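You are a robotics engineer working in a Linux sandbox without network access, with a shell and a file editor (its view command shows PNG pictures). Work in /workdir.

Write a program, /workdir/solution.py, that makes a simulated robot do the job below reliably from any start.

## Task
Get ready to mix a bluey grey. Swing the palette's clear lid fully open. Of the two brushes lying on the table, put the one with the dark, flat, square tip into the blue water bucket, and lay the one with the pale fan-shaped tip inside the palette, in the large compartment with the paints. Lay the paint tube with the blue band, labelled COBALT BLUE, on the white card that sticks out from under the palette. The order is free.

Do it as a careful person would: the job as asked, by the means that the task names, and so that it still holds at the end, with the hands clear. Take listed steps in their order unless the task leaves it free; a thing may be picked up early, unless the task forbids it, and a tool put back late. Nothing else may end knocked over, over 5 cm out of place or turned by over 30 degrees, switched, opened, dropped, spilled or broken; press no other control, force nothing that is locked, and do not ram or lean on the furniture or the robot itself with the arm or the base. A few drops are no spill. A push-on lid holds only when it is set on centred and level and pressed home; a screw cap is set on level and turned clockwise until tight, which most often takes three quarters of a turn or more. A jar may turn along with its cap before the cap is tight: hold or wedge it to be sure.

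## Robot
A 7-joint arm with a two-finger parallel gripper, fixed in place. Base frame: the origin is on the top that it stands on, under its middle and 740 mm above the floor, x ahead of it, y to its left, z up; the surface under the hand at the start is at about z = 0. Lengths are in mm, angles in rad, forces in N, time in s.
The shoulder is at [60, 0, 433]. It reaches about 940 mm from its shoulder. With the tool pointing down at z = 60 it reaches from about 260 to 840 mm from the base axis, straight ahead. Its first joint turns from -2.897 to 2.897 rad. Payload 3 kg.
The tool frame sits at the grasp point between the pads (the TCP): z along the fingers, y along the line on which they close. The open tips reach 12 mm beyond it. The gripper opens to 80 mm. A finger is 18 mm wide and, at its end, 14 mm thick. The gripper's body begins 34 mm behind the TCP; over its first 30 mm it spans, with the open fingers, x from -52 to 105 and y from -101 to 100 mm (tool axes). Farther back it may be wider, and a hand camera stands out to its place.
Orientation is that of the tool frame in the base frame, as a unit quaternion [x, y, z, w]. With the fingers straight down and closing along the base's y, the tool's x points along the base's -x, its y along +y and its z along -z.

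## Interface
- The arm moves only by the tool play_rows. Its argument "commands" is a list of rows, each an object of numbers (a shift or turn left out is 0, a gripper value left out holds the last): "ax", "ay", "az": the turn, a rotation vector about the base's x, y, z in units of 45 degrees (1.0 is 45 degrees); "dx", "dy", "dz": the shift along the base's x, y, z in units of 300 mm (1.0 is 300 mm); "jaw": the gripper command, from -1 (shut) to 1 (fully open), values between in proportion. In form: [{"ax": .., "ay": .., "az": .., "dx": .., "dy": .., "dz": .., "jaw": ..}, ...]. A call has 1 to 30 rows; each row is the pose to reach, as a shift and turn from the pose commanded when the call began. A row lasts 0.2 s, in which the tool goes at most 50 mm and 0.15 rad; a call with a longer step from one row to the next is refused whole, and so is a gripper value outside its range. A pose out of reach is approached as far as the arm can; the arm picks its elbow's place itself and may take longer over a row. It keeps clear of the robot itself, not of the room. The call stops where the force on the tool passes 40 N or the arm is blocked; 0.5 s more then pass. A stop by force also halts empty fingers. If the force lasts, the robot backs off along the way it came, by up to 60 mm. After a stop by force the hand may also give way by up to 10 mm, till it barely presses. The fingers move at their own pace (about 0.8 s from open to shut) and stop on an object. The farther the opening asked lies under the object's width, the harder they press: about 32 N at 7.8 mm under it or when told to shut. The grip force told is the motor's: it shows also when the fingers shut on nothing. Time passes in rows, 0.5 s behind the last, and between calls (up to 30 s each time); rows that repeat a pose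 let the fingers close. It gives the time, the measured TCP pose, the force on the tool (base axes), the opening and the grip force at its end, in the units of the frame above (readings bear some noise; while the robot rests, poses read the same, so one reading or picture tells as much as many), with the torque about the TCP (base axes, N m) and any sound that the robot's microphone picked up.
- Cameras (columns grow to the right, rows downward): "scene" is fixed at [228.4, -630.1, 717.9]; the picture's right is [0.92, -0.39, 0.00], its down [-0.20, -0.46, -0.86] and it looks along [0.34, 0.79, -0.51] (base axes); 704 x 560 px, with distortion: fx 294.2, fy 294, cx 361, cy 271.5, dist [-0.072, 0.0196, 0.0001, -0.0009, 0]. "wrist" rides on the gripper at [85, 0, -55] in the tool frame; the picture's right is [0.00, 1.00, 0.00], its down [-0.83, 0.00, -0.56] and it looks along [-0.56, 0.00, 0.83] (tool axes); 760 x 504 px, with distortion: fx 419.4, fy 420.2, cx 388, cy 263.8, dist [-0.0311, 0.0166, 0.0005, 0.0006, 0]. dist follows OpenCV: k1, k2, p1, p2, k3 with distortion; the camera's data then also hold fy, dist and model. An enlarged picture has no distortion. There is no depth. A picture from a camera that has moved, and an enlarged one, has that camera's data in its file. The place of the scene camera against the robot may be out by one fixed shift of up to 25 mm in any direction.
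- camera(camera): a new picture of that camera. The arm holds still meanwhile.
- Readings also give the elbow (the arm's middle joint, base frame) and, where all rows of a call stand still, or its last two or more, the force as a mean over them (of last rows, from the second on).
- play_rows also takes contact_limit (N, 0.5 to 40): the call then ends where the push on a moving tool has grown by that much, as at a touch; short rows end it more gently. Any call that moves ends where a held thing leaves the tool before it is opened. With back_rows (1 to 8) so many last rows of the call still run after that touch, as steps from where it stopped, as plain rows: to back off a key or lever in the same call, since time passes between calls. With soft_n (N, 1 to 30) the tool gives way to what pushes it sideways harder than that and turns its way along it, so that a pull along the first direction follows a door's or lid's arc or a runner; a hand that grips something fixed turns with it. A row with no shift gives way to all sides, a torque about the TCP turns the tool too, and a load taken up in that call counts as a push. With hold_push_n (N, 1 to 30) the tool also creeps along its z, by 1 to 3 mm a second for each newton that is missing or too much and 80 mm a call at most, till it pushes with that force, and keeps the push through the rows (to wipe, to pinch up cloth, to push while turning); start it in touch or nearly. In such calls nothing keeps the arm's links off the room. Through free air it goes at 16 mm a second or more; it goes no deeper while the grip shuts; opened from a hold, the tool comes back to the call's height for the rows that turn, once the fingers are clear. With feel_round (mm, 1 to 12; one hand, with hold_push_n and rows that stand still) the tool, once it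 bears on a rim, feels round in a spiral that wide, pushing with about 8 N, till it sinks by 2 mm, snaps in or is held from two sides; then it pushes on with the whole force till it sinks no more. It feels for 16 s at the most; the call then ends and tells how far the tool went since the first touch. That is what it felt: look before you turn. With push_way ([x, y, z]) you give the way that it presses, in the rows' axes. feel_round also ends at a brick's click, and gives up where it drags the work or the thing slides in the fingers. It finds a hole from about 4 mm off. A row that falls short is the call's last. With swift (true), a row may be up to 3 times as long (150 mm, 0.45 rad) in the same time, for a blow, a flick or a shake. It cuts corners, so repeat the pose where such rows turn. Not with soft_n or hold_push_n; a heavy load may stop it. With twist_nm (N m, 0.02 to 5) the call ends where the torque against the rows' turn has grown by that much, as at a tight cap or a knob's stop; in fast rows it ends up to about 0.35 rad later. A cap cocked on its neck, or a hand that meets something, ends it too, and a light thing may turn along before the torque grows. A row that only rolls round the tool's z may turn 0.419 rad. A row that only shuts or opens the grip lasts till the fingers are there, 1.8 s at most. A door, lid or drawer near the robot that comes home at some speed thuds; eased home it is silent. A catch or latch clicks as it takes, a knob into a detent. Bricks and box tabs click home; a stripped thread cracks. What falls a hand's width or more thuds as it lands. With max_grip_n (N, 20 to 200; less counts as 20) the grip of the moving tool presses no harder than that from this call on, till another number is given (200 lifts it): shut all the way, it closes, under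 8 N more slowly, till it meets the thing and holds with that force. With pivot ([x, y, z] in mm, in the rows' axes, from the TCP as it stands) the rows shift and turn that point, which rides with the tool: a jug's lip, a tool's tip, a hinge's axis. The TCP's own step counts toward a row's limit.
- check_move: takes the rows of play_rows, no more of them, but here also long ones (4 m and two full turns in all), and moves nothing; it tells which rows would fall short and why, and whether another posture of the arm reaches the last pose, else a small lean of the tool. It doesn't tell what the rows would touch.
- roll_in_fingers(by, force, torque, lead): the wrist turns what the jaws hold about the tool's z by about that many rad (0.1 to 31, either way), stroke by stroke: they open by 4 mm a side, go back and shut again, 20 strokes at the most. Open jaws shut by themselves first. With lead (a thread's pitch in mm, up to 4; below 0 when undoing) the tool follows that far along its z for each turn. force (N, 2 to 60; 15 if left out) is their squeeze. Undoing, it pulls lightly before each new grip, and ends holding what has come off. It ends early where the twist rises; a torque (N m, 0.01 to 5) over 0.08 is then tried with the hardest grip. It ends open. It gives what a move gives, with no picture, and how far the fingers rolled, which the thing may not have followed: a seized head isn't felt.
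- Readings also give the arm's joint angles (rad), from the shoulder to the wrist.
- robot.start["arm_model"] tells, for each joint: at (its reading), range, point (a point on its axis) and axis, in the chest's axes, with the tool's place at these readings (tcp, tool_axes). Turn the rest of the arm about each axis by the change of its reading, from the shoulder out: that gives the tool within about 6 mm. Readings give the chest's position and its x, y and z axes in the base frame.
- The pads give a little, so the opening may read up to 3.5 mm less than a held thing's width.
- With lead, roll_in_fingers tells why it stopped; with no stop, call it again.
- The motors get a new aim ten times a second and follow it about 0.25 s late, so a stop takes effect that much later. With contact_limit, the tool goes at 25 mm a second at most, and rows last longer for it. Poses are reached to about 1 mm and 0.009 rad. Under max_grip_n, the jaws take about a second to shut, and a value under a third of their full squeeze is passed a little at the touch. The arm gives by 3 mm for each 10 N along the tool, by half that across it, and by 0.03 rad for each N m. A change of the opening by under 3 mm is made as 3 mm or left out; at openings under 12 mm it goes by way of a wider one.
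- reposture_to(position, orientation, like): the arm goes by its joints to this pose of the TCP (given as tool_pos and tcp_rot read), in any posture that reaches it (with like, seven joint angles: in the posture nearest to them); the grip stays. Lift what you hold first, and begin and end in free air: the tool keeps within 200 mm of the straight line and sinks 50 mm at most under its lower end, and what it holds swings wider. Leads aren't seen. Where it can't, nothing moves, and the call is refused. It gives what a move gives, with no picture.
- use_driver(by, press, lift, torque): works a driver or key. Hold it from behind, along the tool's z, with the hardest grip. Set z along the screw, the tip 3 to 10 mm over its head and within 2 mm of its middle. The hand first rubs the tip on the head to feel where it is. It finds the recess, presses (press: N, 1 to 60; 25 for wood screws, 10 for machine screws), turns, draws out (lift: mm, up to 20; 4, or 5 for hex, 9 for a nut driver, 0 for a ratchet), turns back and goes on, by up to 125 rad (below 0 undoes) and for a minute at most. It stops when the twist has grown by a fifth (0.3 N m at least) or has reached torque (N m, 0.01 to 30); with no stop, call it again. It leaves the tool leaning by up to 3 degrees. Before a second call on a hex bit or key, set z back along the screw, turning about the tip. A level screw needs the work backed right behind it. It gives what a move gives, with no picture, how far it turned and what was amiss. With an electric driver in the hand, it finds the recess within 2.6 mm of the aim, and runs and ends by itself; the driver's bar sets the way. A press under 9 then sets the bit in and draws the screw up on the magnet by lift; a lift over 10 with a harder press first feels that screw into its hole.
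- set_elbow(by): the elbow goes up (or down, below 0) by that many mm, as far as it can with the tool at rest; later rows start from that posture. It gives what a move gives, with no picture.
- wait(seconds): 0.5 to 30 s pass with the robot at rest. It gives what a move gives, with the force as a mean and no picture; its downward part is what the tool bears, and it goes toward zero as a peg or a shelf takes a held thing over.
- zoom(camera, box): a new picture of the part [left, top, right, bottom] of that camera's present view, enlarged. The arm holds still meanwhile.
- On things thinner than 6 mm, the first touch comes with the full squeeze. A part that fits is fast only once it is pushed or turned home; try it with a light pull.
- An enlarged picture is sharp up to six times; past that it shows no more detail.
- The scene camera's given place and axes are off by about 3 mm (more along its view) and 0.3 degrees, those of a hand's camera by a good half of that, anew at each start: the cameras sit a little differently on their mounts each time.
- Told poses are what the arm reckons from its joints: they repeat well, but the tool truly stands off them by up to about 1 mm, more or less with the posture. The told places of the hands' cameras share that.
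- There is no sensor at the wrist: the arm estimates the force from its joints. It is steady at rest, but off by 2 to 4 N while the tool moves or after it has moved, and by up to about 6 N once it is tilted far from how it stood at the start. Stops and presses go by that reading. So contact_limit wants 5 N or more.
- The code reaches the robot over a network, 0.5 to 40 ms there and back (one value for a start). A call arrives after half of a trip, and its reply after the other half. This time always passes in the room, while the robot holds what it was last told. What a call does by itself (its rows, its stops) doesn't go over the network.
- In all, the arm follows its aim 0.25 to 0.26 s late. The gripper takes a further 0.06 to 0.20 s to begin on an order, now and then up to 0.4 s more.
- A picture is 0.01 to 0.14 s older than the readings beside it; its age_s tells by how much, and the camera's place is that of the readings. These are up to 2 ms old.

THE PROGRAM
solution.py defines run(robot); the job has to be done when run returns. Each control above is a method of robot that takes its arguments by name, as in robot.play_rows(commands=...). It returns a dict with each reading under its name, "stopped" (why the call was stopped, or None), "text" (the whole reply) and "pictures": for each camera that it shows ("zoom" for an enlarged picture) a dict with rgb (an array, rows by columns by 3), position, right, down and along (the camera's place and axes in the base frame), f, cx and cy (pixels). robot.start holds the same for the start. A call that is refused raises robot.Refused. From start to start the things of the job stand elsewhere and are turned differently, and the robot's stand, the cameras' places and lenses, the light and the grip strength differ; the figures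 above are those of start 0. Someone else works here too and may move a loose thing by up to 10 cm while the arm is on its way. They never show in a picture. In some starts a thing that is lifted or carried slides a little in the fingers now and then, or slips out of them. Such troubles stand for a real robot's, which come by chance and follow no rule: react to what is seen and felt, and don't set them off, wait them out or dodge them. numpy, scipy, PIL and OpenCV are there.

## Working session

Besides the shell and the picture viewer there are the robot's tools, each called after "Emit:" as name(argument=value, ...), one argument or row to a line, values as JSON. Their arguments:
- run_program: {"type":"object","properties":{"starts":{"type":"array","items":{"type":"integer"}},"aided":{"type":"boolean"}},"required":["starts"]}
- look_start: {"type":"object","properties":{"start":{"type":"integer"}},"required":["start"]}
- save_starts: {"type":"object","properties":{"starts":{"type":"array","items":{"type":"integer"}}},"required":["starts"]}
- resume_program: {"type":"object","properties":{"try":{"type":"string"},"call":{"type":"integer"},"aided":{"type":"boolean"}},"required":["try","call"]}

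Start 0 reads:
time: 0.0
tool_pos: [328.2, -364.4, 622.6]
tcp_rot: [0.0, 1.0, -0.002, -0.001]
force: [0.0, 0.0, 0.0]
torque: [0.0, 0.0, 0.0]
gripper_width: 79.9
grip_force: 0.0
joint angles: [-0.305, -0.38, -0.501, 1.922, -0.183, 1.557, -0.775]
elbow: [0.1, -23.1, 753.0]
chest position: [0.1, 0.0, 433.0]
chest axes: [[1.0, 0.0002, 0.0], [-0.0002, 1.0, 0.0], [0.0, 0.0, 1.0]]
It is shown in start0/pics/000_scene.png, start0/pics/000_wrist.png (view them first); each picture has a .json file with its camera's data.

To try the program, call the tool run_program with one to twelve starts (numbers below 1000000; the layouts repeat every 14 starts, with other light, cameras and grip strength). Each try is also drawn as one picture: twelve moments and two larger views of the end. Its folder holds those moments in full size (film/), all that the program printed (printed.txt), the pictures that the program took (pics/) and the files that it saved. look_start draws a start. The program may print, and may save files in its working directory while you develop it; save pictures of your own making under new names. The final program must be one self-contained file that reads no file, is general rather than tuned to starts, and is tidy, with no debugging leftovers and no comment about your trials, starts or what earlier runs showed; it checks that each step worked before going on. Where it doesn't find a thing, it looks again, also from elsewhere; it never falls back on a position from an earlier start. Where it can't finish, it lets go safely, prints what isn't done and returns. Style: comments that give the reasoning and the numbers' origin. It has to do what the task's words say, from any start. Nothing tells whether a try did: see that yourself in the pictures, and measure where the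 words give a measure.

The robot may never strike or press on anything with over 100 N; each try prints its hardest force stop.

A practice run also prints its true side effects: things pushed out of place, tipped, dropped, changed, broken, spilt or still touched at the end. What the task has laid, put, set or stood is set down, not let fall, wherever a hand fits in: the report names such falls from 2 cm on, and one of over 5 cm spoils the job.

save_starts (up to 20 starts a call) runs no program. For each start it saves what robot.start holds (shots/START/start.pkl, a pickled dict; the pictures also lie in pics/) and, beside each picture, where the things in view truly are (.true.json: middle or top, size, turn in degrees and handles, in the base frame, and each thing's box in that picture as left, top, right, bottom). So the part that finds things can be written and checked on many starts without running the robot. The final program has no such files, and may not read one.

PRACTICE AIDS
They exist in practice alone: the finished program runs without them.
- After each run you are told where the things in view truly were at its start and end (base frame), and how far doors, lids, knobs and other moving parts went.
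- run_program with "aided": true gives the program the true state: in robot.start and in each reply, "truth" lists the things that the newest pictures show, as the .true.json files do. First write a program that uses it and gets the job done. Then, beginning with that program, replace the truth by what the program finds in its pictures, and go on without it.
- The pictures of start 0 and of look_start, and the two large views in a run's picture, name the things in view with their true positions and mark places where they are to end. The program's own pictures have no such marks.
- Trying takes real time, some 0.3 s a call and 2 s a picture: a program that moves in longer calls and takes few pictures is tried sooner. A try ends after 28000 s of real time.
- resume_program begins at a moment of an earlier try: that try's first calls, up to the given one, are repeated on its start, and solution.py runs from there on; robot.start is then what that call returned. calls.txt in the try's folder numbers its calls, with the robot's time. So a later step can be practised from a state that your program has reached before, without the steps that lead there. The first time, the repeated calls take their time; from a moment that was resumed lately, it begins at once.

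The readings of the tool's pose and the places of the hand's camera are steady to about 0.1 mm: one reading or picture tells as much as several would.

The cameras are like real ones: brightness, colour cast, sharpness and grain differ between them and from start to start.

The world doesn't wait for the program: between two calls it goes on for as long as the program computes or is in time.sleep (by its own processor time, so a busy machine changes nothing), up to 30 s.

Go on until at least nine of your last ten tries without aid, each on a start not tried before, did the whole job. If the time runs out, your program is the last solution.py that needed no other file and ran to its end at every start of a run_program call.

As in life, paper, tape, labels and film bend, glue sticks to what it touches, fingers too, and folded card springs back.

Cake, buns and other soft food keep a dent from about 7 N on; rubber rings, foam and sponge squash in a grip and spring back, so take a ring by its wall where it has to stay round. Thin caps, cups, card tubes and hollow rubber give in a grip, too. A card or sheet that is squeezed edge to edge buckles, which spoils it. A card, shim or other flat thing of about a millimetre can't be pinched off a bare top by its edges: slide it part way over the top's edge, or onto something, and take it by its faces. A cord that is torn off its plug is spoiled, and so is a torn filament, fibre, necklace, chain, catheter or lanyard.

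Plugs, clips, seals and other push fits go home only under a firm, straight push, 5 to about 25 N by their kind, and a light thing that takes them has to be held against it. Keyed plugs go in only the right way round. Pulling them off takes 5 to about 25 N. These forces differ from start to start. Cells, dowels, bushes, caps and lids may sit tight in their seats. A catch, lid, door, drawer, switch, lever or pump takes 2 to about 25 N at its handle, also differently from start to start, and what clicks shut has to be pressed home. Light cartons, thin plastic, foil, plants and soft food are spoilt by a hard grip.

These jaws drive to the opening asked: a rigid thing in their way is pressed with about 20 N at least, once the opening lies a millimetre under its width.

```bash
cd /workdir; ls -laR . | head -50; cat start0/pics/*.json; nproc; free -g; python3 -c "import cv2, scipy, numpy; print(cv2.__version__, scipy.__version__, numpy.__version__)"; pip list 2>/dev/null
```

```text
.:
total 16
drwxr-xr-x  4 agent agent 4096 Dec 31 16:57 .
drwxr-xr-x 22 root  root  4096 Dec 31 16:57 ..
drwxr-xr-x  2 agent agent 4096 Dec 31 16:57 pics
drwxr-xr-x  3 agent agent 4096 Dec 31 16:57 start0

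./pics:
total 8
drwxr-xr-x 2 agent agent 4096 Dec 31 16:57 .
drwxr-xr-x 4 agent agent 4096 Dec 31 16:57 ..

./start0:
total 12
drwxr-xr-x 3 agent agent 4096 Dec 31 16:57 .
drwxr-xr-x 4 agent agent 4096 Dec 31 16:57 ..
drwxr-xr-x 2 agent agent 4096 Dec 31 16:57 pics

./start0/pics:
total 1056
drwxr-xr-x 2 agent agent   4096 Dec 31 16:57 .
drwxr-xr-x 3 agent agent   4096 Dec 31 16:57 ..
-rw-r--r-- 1 agent agent    272 Jan  1  1970 000_scene.json
-rw-r--r-- 1 agent agent 530452 Jan  1  1970 000_scene.png
-rw-r--r-- 1 agent agent    272 Jan  1  1970 000_wrist.json
-rw-r--r-- 1 agent agent 530702 Jan  1  1970 000_wrist.png
{"position": [228.4, -630.1, 717.9], "right": [0.9206, -0.3904, 0.0], "down": [-0.1971, -0.4649, -0.8631], "along": [0.337, 0.7946, -0.505], "f": 294.2, "cx": 361.0, "cy": 271.5, "fy": 294.0, "dist": [-0.072, 0.0196, 0.0001, -0.0009, 0], "model": "radial", "age_s": 0.016}{"position": [242.8, -363.4, 676.8], "right": [-0.001, 1.0, -0.0026], "down": [0.8281, 0.0023, 0.5605], "along": [0.5605, -0.0017, -0.8281], "f": 419.4, "cx": 388.0, "cy": 263.8, "fy": 420.2, "dist": [-0.0311, 0.0166, 0.0005, 0.0006, 0], "model": "radial", "age_s": 0.014}2
               total        used        free      shared  buff/cache   available
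Mem:               3           0           3           0           0           3
Swap:              0           0           0
4.12.0 1.16.1 2.3.5
```

View /workdir/start0/pics/000_scene.png

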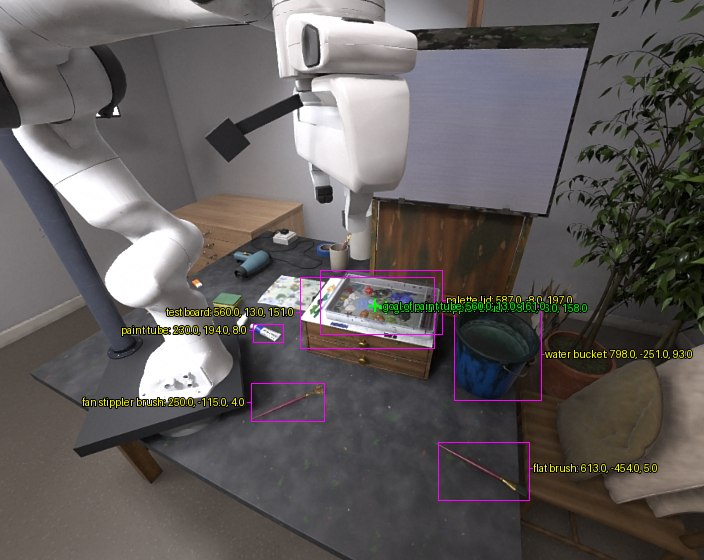

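View /workdir/start0/pics/000_wrist.png

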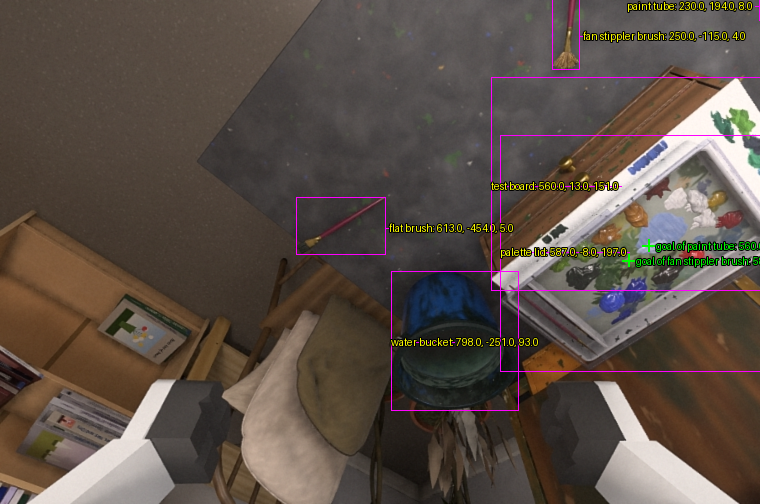

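Emit:
save_starts(
  starts=[0,1,2,3,4,5,6,7,8,9,10,11,12,13],
)

```text
shots/0: start.pkl, pics/000_scene.true.json, pics/000_wrist.true.json
shots/1: start.pkl, pics/000_scene.true.json, pics/000_wrist.true.json
shots/2: start.pkl, pics/000_scene.true.json, pics/000_wrist.true.json
shots/3: start.pkl, pics/000_scene.true.json, pics/000_wrist.true.json
shots/4: start.pkl, pics/000_scene.true.json, pics/000_wrist.true.json
shots/5: start.pkl, pics/000_scene.true.json, pics/000_wrist.true.json
shots/6: start.pkl, pics/000_scene.true.json, pics/000_wrist.true.json
shots/7: start.pkl, pics/000_scene.true.json, pics/000_wrist.true.json
shots/8: start.pkl, pics/000_scene.true.json, pics/000_wrist.true.json
shots/9: start.pkl, pics/000_scene.true.json, pics/000_wrist.true.json
shots/10: start.pkl, pics/000_scene.true.json, pics/000_wrist.true.json
shots/11: start.pkl, pics/000_scene.true.json, pics/000_wrist.true.json
shots/12: start.pkl, pics/000_scene.true.json, pics/000_wrist.true.json
shots/13: start.pkl, pics/000_scene.true.json, pics/000_wrist.true.json
```

Emit:
look_start(
  start=1,
)

```text
time: 0.0
tool_pos: [511.6, 51.4, 525.2]
tcp_rot: [0.001, 1.0, 0.0, 0.0]
force: [0.0, 0.0, 0.0]
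torque: [0.0, 0.0, 0.0]
gripper_width: 80.1
grip_force: 0.1
joint angles: [0.061, -0.333, 0.045, 2.183, 0.016, 1.292, 0.101]
elbow: [34.2, 1.8, 759.0]
chest position: [-0.0, 0.0, 433.0]
chest axes: [[1.0, 0.0002, 0.0], [-0.0002, 1.0, 0.0], [0.0, 0.0, 1.0]]
pictures: runs/002_start1/pics/000_scene.png, runs/002_start1/pics/000_wrist.png
```

```bash
cd /workdir; cat shots/0/pics/000_scene.true.json; echo; cat shots/0/pics/000_wrist.true.json; echo; python3 -c "
import pickle
s=pickle.load(open('shots/0/start.pkl','rb'))
for k,v in s.items():
    if k=='pictures':
        for c,p in v.items(): print(c,{a:(b.shape if a=='rgb' else b) for a,b in p.items()})
    else: print(k,repr(v))
"; ls -R runs shots/0
```

```text
{"time_s": 0.0, "things": [{"name": "palette lid", "centre": [587.0, -8.0, 197.0], "handles": [[510.0, -98.0, 194.0]], "moves": "turns", "axis": [-0.76, 0.65, 0.0], "pivot": [662.0, 80.0, 166.0], "now": 0.3, "shut_open": [0.0, 109.0], "box": [320, 270, 442, 334]}, {"name": "flat brush", "centre": [613.0, -454.0, 5.0], "size": [199.0, 19.0, 9.0], "yaw": -56.0, "tilt": 0, "foot_top_z": [-1.0, 10.0], "box": [438, 442, 529, 500]}, {"name": "water bucket", "centre": [798.0, -251.0, 93.0], "size": [224.0, 219.0, 186.0], "yaw": -124.0, "tilt": 0, "foot_top_z": [0.0, 186.0], "box": [454, 306, 541, 400]}, {"name": "fan stippler brush", "centre": [250.0, -115.0, 4.0], "size": [201.0, 38.0, 8.0], "yaw": 7.0, "tilt": 0, "foot_top_z": [0.0, 9.0], "box": [251, 383, 324, 421]}, {"name": "palette", "top": [588.0, -6.0, 158.0], "size": [206.0, 304.0], "yaw": -130.0}, {"name": "paint tube", "centre": [230.0, 194.0, 8.0], "size": [39.0, 26.0, 112.0], "yaw": -135.0, "tilt": 82, "foot_top_z": [-12.0, 29.0], "box": [253, 324, 283, 342]}, {"name": "test board", "centre": [560.0, 13.0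, 151.0], "size": [245.0, 385.0, 4.0], "yaw": -130.0, "tilt": 0, "foot_top_z": [149.0, 153.0], "box": [300, 277, 434, 348]}]}
{"time_s": 0.0, "things": [{"name": "palette lid", "centre": [587.0, -8.0, 197.0], "handles": [[510.0, -98.0, 194.0]], "moves": "turns", "axis": [-0.76, 0.65, 0.0], "pivot": [662.0, 80.0, 166.0], "now": 0.3, "shut_open": [0.0, 109.0], "box": [500, 135, 787, 371]}, {"name": "flat brush", "centre": [613.0, -454.0, 5.0], "size": [199.0, 19.0, 9.0], "yaw": -56.0, "tilt": 0, "foot_top_z": [-1.0, 10.0], "box": [296, 197, 385, 254]}, {"name": "water bucket", "centre": [798.0, -251.0, 93.0], "size": [224.0, 219.0, 186.0], "yaw": -124.0, "tilt": 0, "foot_top_z": [0.0, 186.0], "box": [391, 271, 518, 410]}, {"name": "fan stippler brush", "centre": [250.0, -115.0, 4.0], "size": [201.0, 38.0, 8.0], "yaw": 7.0, "tilt": 0, "foot_top_z": [0.0, 9.0], "box": [552, -1, 579, 69]}, {"name": "palette", "top": [588.0, -6.0, 158.0], "size": [206.0, 304.0], "yaw": -130.0}, {"name": "paint tube", "centre": [230.0, 194.0, 8.0], "size": [39.0, 26.0, 112.0], "yaw": -135.0, "tilt": 82, "foot_top_z": [-12.0, 29.0], "box": [759, -2, 788, 20]}, {"name": "test board", "centre": [560.0, 13.0, 151.0], "size": [245.0, 385.0, 4.0], "yaw": -130.0, "tilt": 0, "foot_top_z": [149.0, 153.0], "box": [491, 77, 787, 290]}]}
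stopped None
text 'time: 0.0\ntool_pos: [328.2, -364.4, 622.6]\ntcp_rot: [0.0, 1.0, -0.002, -0.001]\nforce: [0.0, 0.0, 0.0]\ntorque: [0.0, 0.0, 0.0]\ngripper_width: 79.9\ngrip_force: 0.0\njoint angles: [-0.305, -0.38, -0.501, 1.922, -0.183, 1.557, -0.775]\nelbow: [0.1, -23.1, 753.0]\nchest position: [0.1, 0.0, 433.0]\nchest axes: [[1.0, 0.0002, 0.0], [-0.0002, 1.0, 0.0], [0.0, 0.0, 1.0]]'
time 0.0
tool_pos [328.2, -364.4, 622.6]
tcp_rot [0.0, 1.0, -0.002, -0.001]
force [0.0, 0.0, 0.0]
torque [0.0, 0.0, 0.0]
gripper_width 79.9
grip_force 0.0
joint angles [-0.305, -0.38, -0.501, 1.922, -0.183, 1.557, -0.775]
elbow [0.1, -23.1, 753.0]
chest position [0.1, 0.0, 433.0]
chest axes [[1.0, 0.0002, 0.0], [-0.0002, 1.0, 0.0], [0.0, 0.0, 1.0]]
scene {'position': array([ 228.4, -630.1,  717.9]), 'right': array([ 0.9206, -0.3904,  0.    ]), 'down': array([-0.1971, -0.4649, -0.8631]), 'along': array([ 0.337 ,  0.7946, -0.505 ]), 'f': 294.2, 'cx': 361.0, 'cy': 271.5, 'fy': 294.0, 'dist': array([-0.072 ,  0.0196,  0.0001, -0.0009,  0.    ]), 'model': 'radial', 'age_s': 0.016, 'rgb': (560, 704, 3)}
wrist {'position': array([ 242.8, -363.4,  676.8]), 'right': array([-0.001 ,  1.    , -0.0026]), 'down': array([0.8281, 0.0023, 0.5605]), 'along': array([ 0.5605, -0.0017, -0.8281]), 'f': 419.4, 'cx': 388.0, 'cy': 263.8, 'fy': 420.2, 'dist': array([-0.0311,  0.0166,  0.0005,  0.0006,  0.    ]), 'model': 'radial', 'age_s': 0.014, 'rgb': (504, 760, 3)}
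arm_model {'at': [-0.30561, -0.38031, -0.50126, 1.92126, -0.18274, 1.55666, -0.77423], 'range': [[-2.86234, 2.86234], [-1.72788, 1.72788], [-2.86234, 2.86234], [0.10472, 3.03687], [-2.86234, 2.86234], [-0.57596, 3.12414], [-3.64774, 2.07694]], 'point': [[60.0, 0.0, 0.0], [60.0, 0.0, 0.0], [-51.9, 35.3, 293.4], [0.3, -22.7, 320.3], [265.3, -302.3, 396.5], [265.3, -302.3, 396.5], [328.1, -364.2, 289.6]], 'axis': [[0.0, 0.0, 1.0], [0.3008, 0.9537, 0.0], [-0.3541, 0.1117, 0.9285], [0.6893, 0.7021, 0.1784], [0.7152, -0.6988, -0.013], [0.6989, 0.7153, -0.0033], [-0.0014, -0.0032, -1.0]], 'slides': [False, False, False, False, False, False, False], 'tcp': [328.0, -364.5, 189.6], 'tool_axes': [[-1.0, -0.0004, 0.0014], [-0.0004, 1.0, -0.0032], [-0.0014, -0.0032, -1.0]]}
runs:
002_start1

runs/002_start1:
pics

runs/002_start1/pics:
000_scene.json
000_scene.png
000_wrist.json
000_wrist.png

shots/0:
pics
start.pkl

shots/0/pics:
000_scene.json
000_scene.png
000_scene.true.json
000_wrist.json
000_wrist.png
000_wrist.true.json
```

View /workdir/runs/002_start1/pics/000_scene.png

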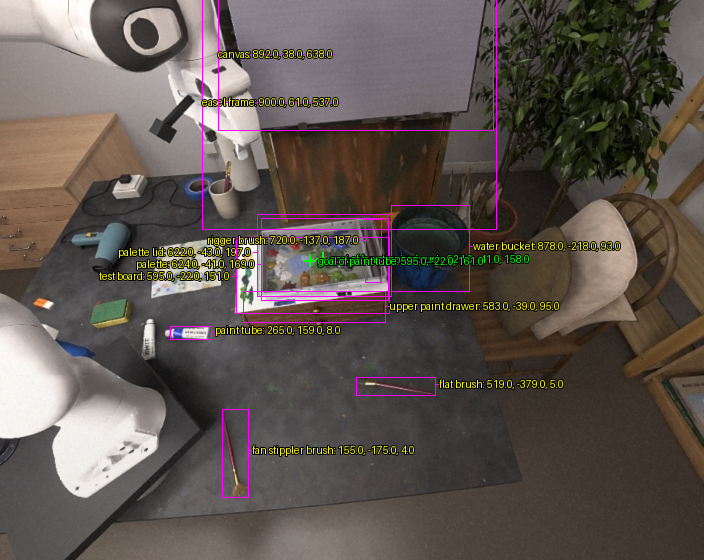

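View /workdir/runs/002_start1/pics/000_wrist.png

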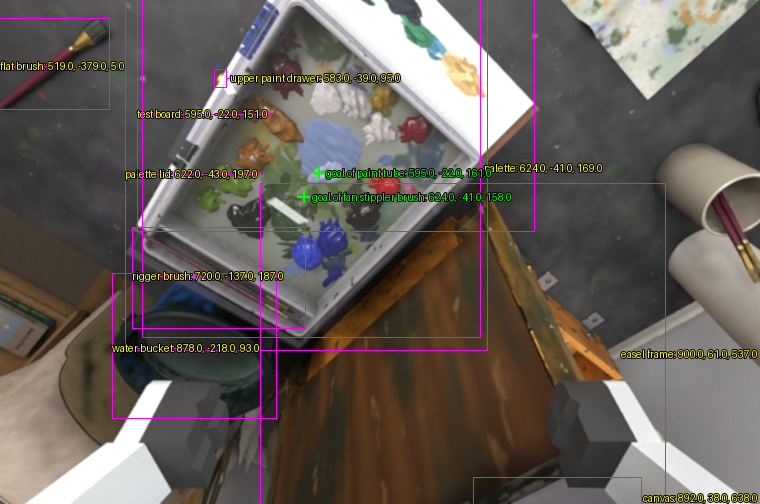

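```bash
cd /workdir; mkdir -p tmp; cat > tmp/sheet.py <<'E'
import pickle,numpy as np,json
from PIL import Image
for cam in ['scene','wrist']:
  for part in range(4):
    ims=[]
    for i in range(part*4,min(14,part*4+4)):
        s=pickle.load(open(f'shots/{i}/start.pkl','rb'))
        ims.append(s['pictures'][cam]['rgb'])
    H=max(i.shape[0] for i in ims);W=max(i.shape[1] for i in ims)
    out=np.zeros((2*H,2*W,3),np.uint8)
    for k,im in enumerate(ims):
        out[(k//2)*H:(k//2)*H+im.shape[0],(k%2)*W:(k%2)*W+im.shape[1]]=im
    Image.fromarray(out).save(f'tmp/{cam}_{part}.png')
for i in range(14):
    s=pickle.load(open(f'shots/{i}/start.pkl','rb'))
    print('==',i,s['tool_pos'],s['tcp_rot'],s['joint angles'],s['chest position'],s['pictures']['scene']['position'],s['pictures']['scene']['f'],s['pictures']['wrist']['f'],s['pictures']['scene']['rgb'].shape,s['pictures']['wrist']['rgb'].shape)
    seen={}
    for cam in ['scene','wrist']:
        for t in json.load(open(f'shots/{i}/pics/000_{cam}.true.json'))['things']:
            seen[t['name']]=t
    for n,t in sorted(seen.items()):
        t.pop('box',None);t.pop('name')
        print('  ',n,json.dumps(t).replace('.0','').replace('"',''))
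E
python3 tmp/sheet.py
```

```text
== 0 [328.2, -364.4, 622.6] [0.0, 1.0, -0.002, -0.001] [-0.305, -0.38, -0.501, 1.922, -0.183, 1.557, -0.775] [0.1, 0.0, 433.0] [ 228.4 -630.1  717.9] 294.2 419.4 (560, 704, 3) (504, 760, 3)
   fan stippler brush {centre: [250, -115, 4], size: [201, 38, 8], yaw: 7, tilt: 0, foot_top_z: [0, 9]}
   flat brush {centre: [613, -454, 5], size: [199, 19, 9], yaw: -56, tilt: 0, foot_top_z: [-1, 10]}
   paint tube {centre: [230, 194, 8], size: [39, 26, 112], yaw: -135, tilt: 82, foot_top_z: [-12, 29]}
   palette {top: [588, -6, 158], size: [206, 304], yaw: -130}
   palette lid {centre: [587, -8, 197], handles: [[510, -98, 194]], moves: turns, axis: [-0.76, 0.65, 0], pivot: [662, 80, 166], now: 0.3, shut_open: [0, 109]}
   test board {centre: [560, 13, 151], size: [245, 385, 4], yaw: -130, tilt: 0, foot_top_z: [149, 153]}
   water bucket {centre: [798, -251, 93], size: [224, 219, 186], yaw: -124, tilt: 0, foot_top_z: [0, 186]}
== 1 [511.6, 51.4, 525.2] [0.001, 1.0, 0.0, 0.0] [0.061, -0.333, 0.045, 2.183, 0.016, 1.292, 0.101] [-0.0, 0.0, 433.0] [ 231.7 -490.3  870.7] 338.5 419.4 (560, 704, 3) (504, 760, 3)
   canvas {centre: [892, 38, 638], size: [20, 530, 406], yaw: -130, tilt: 9, foot_top_z: [436, 840]}
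   easel frame {centre: [900, 61, 537], handles: [[933, 104, 977]], moves: turns, axis: [-0.76, 0.65, 0], pivot: [891, 52, 52], now: 0, shut_open: [0, 7]}
   fan stippler brush {centre: [155, -175, 4], size: [201, 38, 8], yaw: -116, tilt: 0, foot_top_z: [0, 9]}
   flat brush {centre: [519, -379, 5], size: [199, 19, 9], yaw: 119, tilt: 0, foot_top_z: [-1, 10]}
   paint tube {centre: [265, 159, 8], size: [39, 26, 112], yaw: -135, tilt: 82, foot_top_z: [-12, 29]}
   palette {centre: [624, -41, 169], size: [214, 312, 33], yaw: -130, tilt: 0, foot_top_z: [153, 186]}
   palette lid {centre: [622, -43, 197], handles: [[546, -133, 194]], moves: turns, axis: [-0.76, 0.65, 0], pivot: [697, 45, 166], now: 0.3, shut_open: [0, 109]}
   rigger brush {centre: [720, -137, 187], size: [225, 7, 6], yaw: 50, tilt: 0, foot_top_z: [184, 190]}
   test board {centre: [595, -22, 151], size: [245, 385, 4], yaw: -130, tilt: 0, foot_top_z: [149, 153]}
   upper paint drawer {centre: [583, -39, 95], handles: [[514, -121, 107]], moves: slides, axis: [-0.65, -0.76, 0], now: 0, shut_open: [0, 155]}
   water bucket {centre: [878, -218, 93], size: [224, 219, 186], yaw: -139, tilt: 0, foot_top_z: [0, 186]}
== 2 [415.9, -318.8, 537.3] [0.001, 1.0, 0.0, 0.002] [-0.077, -0.321, -0.572, 2.084, -0.176, 1.332, -0.583] [0.0, -0.0, 433.0] [ 411.4 -636.2  713.2] 309.1 419.4 (560, 704, 3) (504, 760, 3)
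   fan stippler brush {centre: [390, -350, 4], size: [201, 38, 8], yaw: 53, tilt: 0, foot_top_z: [0, 9]}
   flat brush {centre: [657, -518, 5], size: [199, 19, 9], yaw: 17, tilt: 0, foot_top_z: [-1, 10]}
   paint tube {centre: [265, 159, 8], size: [39, 26, 112], yaw: -135, tilt: 82, foot_top_z: [-12, 29]}
   palette {top: [624, -41, 158], size: [206, 304], yaw: -130}
   palette lid {centre: [622, -43, 197], handles: [[546, -133, 194]], moves: turns, axis: [-0.76, 0.65, 0], pivot: [697, 45, 166], now: 0.3, shut_open: [0, 109]}
   test board {centre: [595, -22, 151], size: [245, 385, 4], yaw: -130, tilt: 0, foot_top_z: [149, 153]}
   water bucket {centre: [882, -201, 93], size: [224, 219, 186], yaw: -130, tilt: 0, foot_top_z: [0, 186]}
== 3 [306.5, -233.7, 605.5] [0.0, 1.0, 0.0, 0.0] [-0.129, -0.759, -0.408, 2.238, -0.278, 1.62, -0.445] [0.0, -0.2, 432.9] [ 394.5 -639.1  868.7] 261.0 419.4 (560, 704, 3) (504, 760, 3)
   fan stippler brush {centre: [-3, -326, 4], size: [201, 38, 8], yaw: 66, tilt: 0, foot_top_z: [0, 9]}
   flat brush {centre: [87, -666, 5], size: [199, 19, 9], yaw: 175, tilt: 0, foot_top_z: [-1, 10]}
   paint tube {centre: [300, -76, 8], size: [39, 26, 112], yaw: -180, tilt: 82, foot_top_z: [-12, 29]}
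   palette {top: [412, -471, 158], size: [206, 304], yaw: -175}
   palette lid {centre: [409, -471, 197], handles: [[291, -480, 194]], moves: turns, axis: [-08, 1, 0], pivot: [524, -461, 166], now: 0.3, shut_open: [0, 109]}
   test board {centre: [405, -437, 151], size: [245, 385, 4], yaw: -175, tilt: 0, foot_top_z: [149, 153]}
   water bucket {centre: [481, -766, 93], size: [224, 219, 186], yaw: -175, tilt: 0, foot_top_z: [0, 186]}
== 4 [374.9, -131.5, 545.9] [-0.001, 1.0, 0.0, -0.001] [-0.047, -0.723, -0.257, 2.41, -0.169, 1.44, -0.22] [-0.0, -0.0, 432.9] [ 405.8 -489.   868.8] 316.9 419.4 (560, 704, 3) (504, 760, 3)
   fan stippler brush {centre: [212, -271, 4], size: [201, 38, 8], yaw: 45, tilt: 0, foot_top_z: [0, 9]}
   flat brush {centre: [674, -498, 5], size: [199, 19, 9], yaw: -179, tilt: 0, foot_top_z: [-1, 10]}
   paint tube {centre: [265, 159, 8], size: [39, 26, 112], yaw: -135, tilt: 82, foot_top_z: [-12, 29]}
   palette {top: [624, -41, 158], size: [206, 304], yaw: -130}
   palette lid {centre: [622, -43, 197], handles: [[546, -133, 194]], moves: turns, axis: [-0.76, 0.65, 0], pivot: [697, 45, 166], now: 0.3, shut_open: [0, 109]}
   test board {centre: [595, -22, 151], size: [245, 385, 4], yaw: -130, tilt: 0, foot_top_z: [149, 153]}
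   water bucket {centre: [882, -201, 93], size: [224, 219, 186], yaw: -130, tilt: 0, foot_top_z: [0, 186]}
== 5 [465.5, -103.7, 588.9] [0.0, 1.0, 0.0, 0.001] [-0.169, -0.442, -0.063, 2.117, -0.026, 1.464, -0.223] [-0.1, 0.1, 433.0] [ 229.  -639.3  869.8] 261.0 419.4 (560, 704, 3) (504, 760, 3)
   fan stippler brush {centre: [94, -311, 4], size: [201, 38, 8], yaw: 171, tilt: 0, foot_top_z: [0, 9]}
   flat brush {centre: [91, -551, 5], size: [199, 19, 9], yaw: 148, tilt: 0, foot_top_z: [-1, 10]}
   paint tube {centre: [300, -76, 8], size: [39, 26, 112], yaw: -180, tilt: 82, foot_top_z: [-12, 29]}
   palette {top: [412, -471, 158], size: [206, 304], yaw: -175}
   palette lid {centre: [409, -471, 197], handles: [[291, -480, 194]], moves: turns, axis: [-08, 1, 0], pivot: [524, -461, 166], now: 0.3, shut_open: [0, 109]}
   strut wing nut {centre: [727, -366, 363], handles: [[727, -361, 363]], moves: turns, axis: [-08, 1, 0], pivot: [728, -372, 363], now: 0, shut_open: [0, 180]}
   test board {centre: [405, -437, 151], size: [245, 385, 4], yaw: -175, tilt: 0, foot_top_z: [149, 153]}
   water bucket {centre: [342, -774, 93], size: [224, 219, 186], yaw: -88, tilt: 0, foot_top_z: [0, 186]}
== 6 [463.7, -0.9, 555.5] [0.0, 1.0, 0.0, 0.0] [-0.017, -0.492, 0.012, 2.244, 0.005, 1.391, -0.007] [-0.1, 0.1, 433.0] [ 407.8 -486.7  870.8] 314.8 419.4 (560, 704, 3) (504, 760, 3)
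   canvas {centre: [892, 38, 638], size: [20, 530, 406], yaw: -130, tilt: 9, foot_top_z: [436, 840]}
   easel frame {centre: [900, 61, 537], handles: [[933, 104, 977]], moves: turns, axis: [-0.76, 0.65, 0], pivot: [891, 52, 52], now: 0, shut_open: [0, 7]}
   fan stippler brush {centre: [285, -152, 4], size: [201, 38, 8], yaw: 168, tilt: 0, foot_top_z: [0, 9]}
   flat brush {centre: [633, -358, 5], size: [199, 19, 9], yaw: -53, tilt: 0, foot_top_z: [-1, 10]}
   paint tube {centre: [265, 159, 8], size: [39, 26, 112], yaw: -135, tilt: 82, foot_top_z: [-12, 29]}
   palette {centre: [624, -41, 169], size: [214, 312, 33], yaw: -130, tilt: 0, foot_top_z: [153, 186]}
   palette lid {centre: [622, -43, 197], handles: [[546, -133, 194]], moves: turns, axis: [-0.76, 0.65, 0], pivot: [697, 45, 166], now: 0.3, shut_open: [0, 109]}
   test board {centre: [595, -22, 151], size: [245, 385, 4], yaw: -130, tilt: 0, foot_top_z: [149, 153]}
   water bucket {centre: [882, -201, 93], size: [224, 219, 186], yaw: -130, tilt: 0, foot_top_z: [0, 186]}
== 7 [369.6, -145.4, 555.4] [0.0, 1.0, 0.0, 0.0] [-0.106, -0.716, -0.243, 2.384, -0.159, 1.459, -0.272] [-0.1, 0.1, 433.0] [ 405.5 -488.8  868.8] 369.2 419.4 (560, 704, 3) (504, 760, 3)
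   fan stippler brush {centre: [265, -165, 4], size: [201, 38, 8], yaw: 31, tilt: 0, foot_top_z: [0, 9]}
   flat brush {centre: [453, -403, 5], size: [199, 19, 9], yaw: 88, tilt: 0, foot_top_z: [-1, 10]}
   paint tube {centre: [230, 194, 8], size: [39, 26, 112], yaw: -135, tilt: 82, foot_top_z: [-12, 29]}
   palette {top: [588, -6, 158], size: [206, 304], yaw: -130}
   palette lid {centre: [587, -8, 197], handles: [[510, -98, 194]], moves: turns, axis: [-0.76, 0.65, 0], pivot: [662, 80, 166], now: 0.3, shut_open: [0, 109]}
   test board {centre: [560, 13, 151], size: [245, 385, 4], yaw: -130, tilt: 0, foot_top_z: [149, 153]}
   water bucket {centre: [846, -166, 93], size: [224, 219, 186], yaw: -130, tilt: 0, foot_top_z: [0, 186]}
== 8 [399.1, 99.0, 610.6] [-0.002, 1.0, 0.0, 0.0] [0.197, -0.63, 0.059, 2.204, 0.035, 1.567, 0.243] [-0.0, -0.1, 432.9] [ 407.3 -485.2  871.8] 313.8 419.4 (560, 704, 3) (504, 760, 3)
   fan stippler brush {centre: [216, -254, 4], size: [201, 38, 8], yaw: -50, tilt: 0, foot_top_z: [0, 9]}
   flat brush {centre: [649, -427, 5], size: [199, 19, 9], yaw: -49, tilt: 0, foot_top_z: [-1, 10]}
   paint tube {centre: [265, 159, 8], size: [39, 26, 112], yaw: -135, tilt: 82, foot_top_z: [-12, 29]}
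   palette {top: [624, -41, 158], size: [206, 304], yaw: -130}
   palette lid {centre: [622, -43, 197], handles: [[546, -133, 194]], moves: turns, axis: [-0.76, 0.65, 0], pivot: [697, 45, 166], now: 0.3, shut_open: [0, 109]}
   test board {centre: [595, -22, 151], size: [245, 385, 4], yaw: -130, tilt: 0, foot_top_z: [149, 153]}
   water bucket {centre: [819, -281, 93], size: [224, 219, 186], yaw: 52, tilt: 0, foot_top_z: [0, 186]}
== 9 [9.0, -385.8, 582.2] [0.0, 1.0, 0.0, 0.0] [-1.621, -0.534, -0.061, 2.208, -0.031, 1.466, -1.67] [-0.0, 0.0, 433.1] [ 214.3 -643.2  867.1] 261.0 419.4 (560, 704, 3) (504, 760, 3)
   fan stippler brush {centre: [66, -317, 4], size: [201, 38, 8], yaw: -98, tilt: 0, foot_top_z: [0, 9]}
   flat brush {centre: [75, -511, 5], size: [199, 19, 9], yaw: -136, tilt: 0, foot_top_z: [-1, 10]}
   paint tube {centre: [300, -75, 8], size: [39, 26, 112], yaw: -180, tilt: 82, foot_top_z: [-12, 29]}
   palette {top: [412, -470, 158], size: [206, 304], yaw: -175}
   palette lid {centre: [409, -471, 197], handles: [[291, -480, 194]], moves: turns, axis: [-08, 1, 0], pivot: [524, -461, 166], now: 0.3, shut_open: [0, 109]}
   test board {centre: [405, -437, 151], size: [245, 385, 4], yaw: -175, tilt: 0, foot_top_z: [149, 153]}
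   water bucket {centre: [444, -782, 93], size: [224, 219, 186], yaw: 177, tilt: 0, foot_top_z: [0, 186]}
== 10 [-15.5, -391.4, 528.8] [0.001, 1.0, 0.0, 0.0] [-1.717, -0.51, -0.035, 2.327, -0.017, 1.325, -1.744] [0.1, -0.0, 433.1] [ 219.3 -500.6  865.6] 290.2 419.4 (560, 704, 3) (504, 760, 3)
   fan stippler brush {centre: [73, -281, 4], size: [201, 38, 8], yaw: 152, tilt: 0, foot_top_z: [0, 9]}
   flat brush {centre: [90, -623, 5], size: [199, 19, 9], yaw: -41, tilt: 0, foot_top_z: [-1, 10]}
   paint tube {centre: [300, -176, 8], size: [39, 26, 112], yaw: -180, tilt: 82, foot_top_z: [-12, 29]}
   palette {top: [412, -571, 158], size: [206, 304], yaw: -175}
   palette lid {centre: [409, -571, 197], handles: [[291, -580, 194]], moves: turns, axis: [-08, 1, 0], pivot: [524, -561, 166], now: 0.3, shut_open: [0, 109]}
   test board {centre: [405, -537, 151], size: [245, 385, 4], yaw: -175, tilt: 0, foot_top_z: [149, 153]}
   water bucket {centre: [481, -866, 93], size: [224, 219, 186], yaw: -175, tilt: 0, foot_top_z: [0, 186]}
== 11 [352.5, -315.1, 563.0] [-0.001, 1.0, 0.0, 0.0] [-0.394, -0.442, -0.349, 2.154, -0.148, 1.408, -0.688] [-0.2, -0.1, 433.1] [ 63.1 632.4 718.4] 332.2 419.4 (560, 704, 3) (504, 760, 3)
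   fan stippler brush {centre: [328, -399, 4], size: [201, 38, 8], yaw: 20, tilt: 0, foot_top_z: [0, 9]}
   flat brush {centre: [686, -467, 5], size: [199, 19, 9], yaw: -178, tilt: 0, foot_top_z: [-1, 10]}
   paint tube {centre: [477, -53, 8], size: [39, 26, 112], yaw: -135, tilt: 82, foot_top_z: [-12, 29]}
   palette {top: [836, -253, 158], size: [206, 304], yaw: -130}
   palette lid {centre: [834, -256, 197], handles: [[758, -346, 194]], moves: turns, axis: [-0.76, 0.65, 0], pivot: [909, -167, 166], now: 0.3, shut_open: [0, 109]}
   test board {centre: [807, -234, 151], size: [245, 385, 4], yaw: -130, tilt: 0, foot_top_z: [149, 153]}
   water bucket {centre: [1094, -413, 93], size: [224, 219, 186], yaw: -130, tilt: 0, foot_top_z: [0, 186]}
== 12 [468.6, 5.5, 546.2] [0.0, 1.0, 0.0, 0.0] [0.0, -0.478, 0.01, 2.257, 0.005, 1.363, 0.009] [-0.1, 0.1, 433.1] [ 231.3 -489.   871.1] 327.8 419.4 (560, 704, 3) (504, 760, 3)
   canvas {centre: [892, 38, 638], size: [20, 530, 406], yaw: -130, tilt: 9, foot_top_z: [436, 840]}
   easel frame {centre: [900, 61, 537], handles: [[933, 104, 977]], moves: turns, axis: [-0.76, 0.65, 0], pivot: [891, 52, 52], now: 0, shut_open: [0, 7]}
   fan stippler brush {centre: [356, -302, 4], size: [201, 38, 8], yaw: -150, tilt: 0, foot_top_z: [0, 9]}
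   flat brush {centre: [503, -221, 5], size: [199, 19, 9], yaw: -52, tilt: 0, foot_top_z: [-1, 10]}
   paint tube {centre: [265, 159, 8], size: [39, 26, 112], yaw: -135, tilt: 82, foot_top_z: [-12, 29]}
   palette {centre: [624, -41, 169], size: [214, 312, 33], yaw: -130, tilt: 0, foot_top_z: [153, 186]}
   palette lid {centre: [622, -43, 197], handles: [[546, -133, 194]], moves: turns, axis: [-0.76, 0.65, 0], pivot: [697, 45, 166], now: 0.3, shut_open: [0, 109]}
   test board {centre: [595, -22, 151], size: [245, 385, 4], yaw: -130, tilt: 0, foot_top_z: [149, 153]}
   water bucket {centre: [891, -215, 93], size: [224, 219, 186], yaw: -46, tilt: 0, foot_top_z: [0, 186]}
== 13 [151.7, 2.1, 497.7] [0.009, 0.942, 0.0, -0.336] [0.002, -1.056, -0.002, 2.702, 0.009, 2.18, 0.024] [-0.0, -0.1, 433.0] [ 57.6 490.3 868.7] 392.1 419.4 (560, 704, 3) (504, 760, 3)
   fan stippler brush {centre: [279, 24, 4], size: [201, 38, 8], yaw: -176, tilt: 0, foot_top_z: [0, 9]}
   flat brush {centre: [423, 173, 5], size: [199, 19, 9], yaw: 15, tilt: 0, foot_top_z: [-1, 10]}
   paint tube {centre: [25, 300, 8], size: [39, 26, 112], yaw: -90, tilt: 82, foot_top_z: [-12, 29]}
   palette {top: [420, 412, 158], size: [206, 304], yaw: -85}
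   palette lid {centre: [421, 409, 197], handles: [[430, 291, 194]], moves: turns, axis: [-1, -08, 0], pivot: [411, 524, 166], now: 0.3, shut_open: [0, 109]}
   test board {centre: [387, 405, 151], size: [245, 385, 4], yaw: -85, tilt: 0, foot_top_z: [149, 153]}
   water bucket {centre: [727, 518, 93], size: [224, 219, 186], yaw: -3, tilt: 0, foot_top_z: [0, 186]}
```

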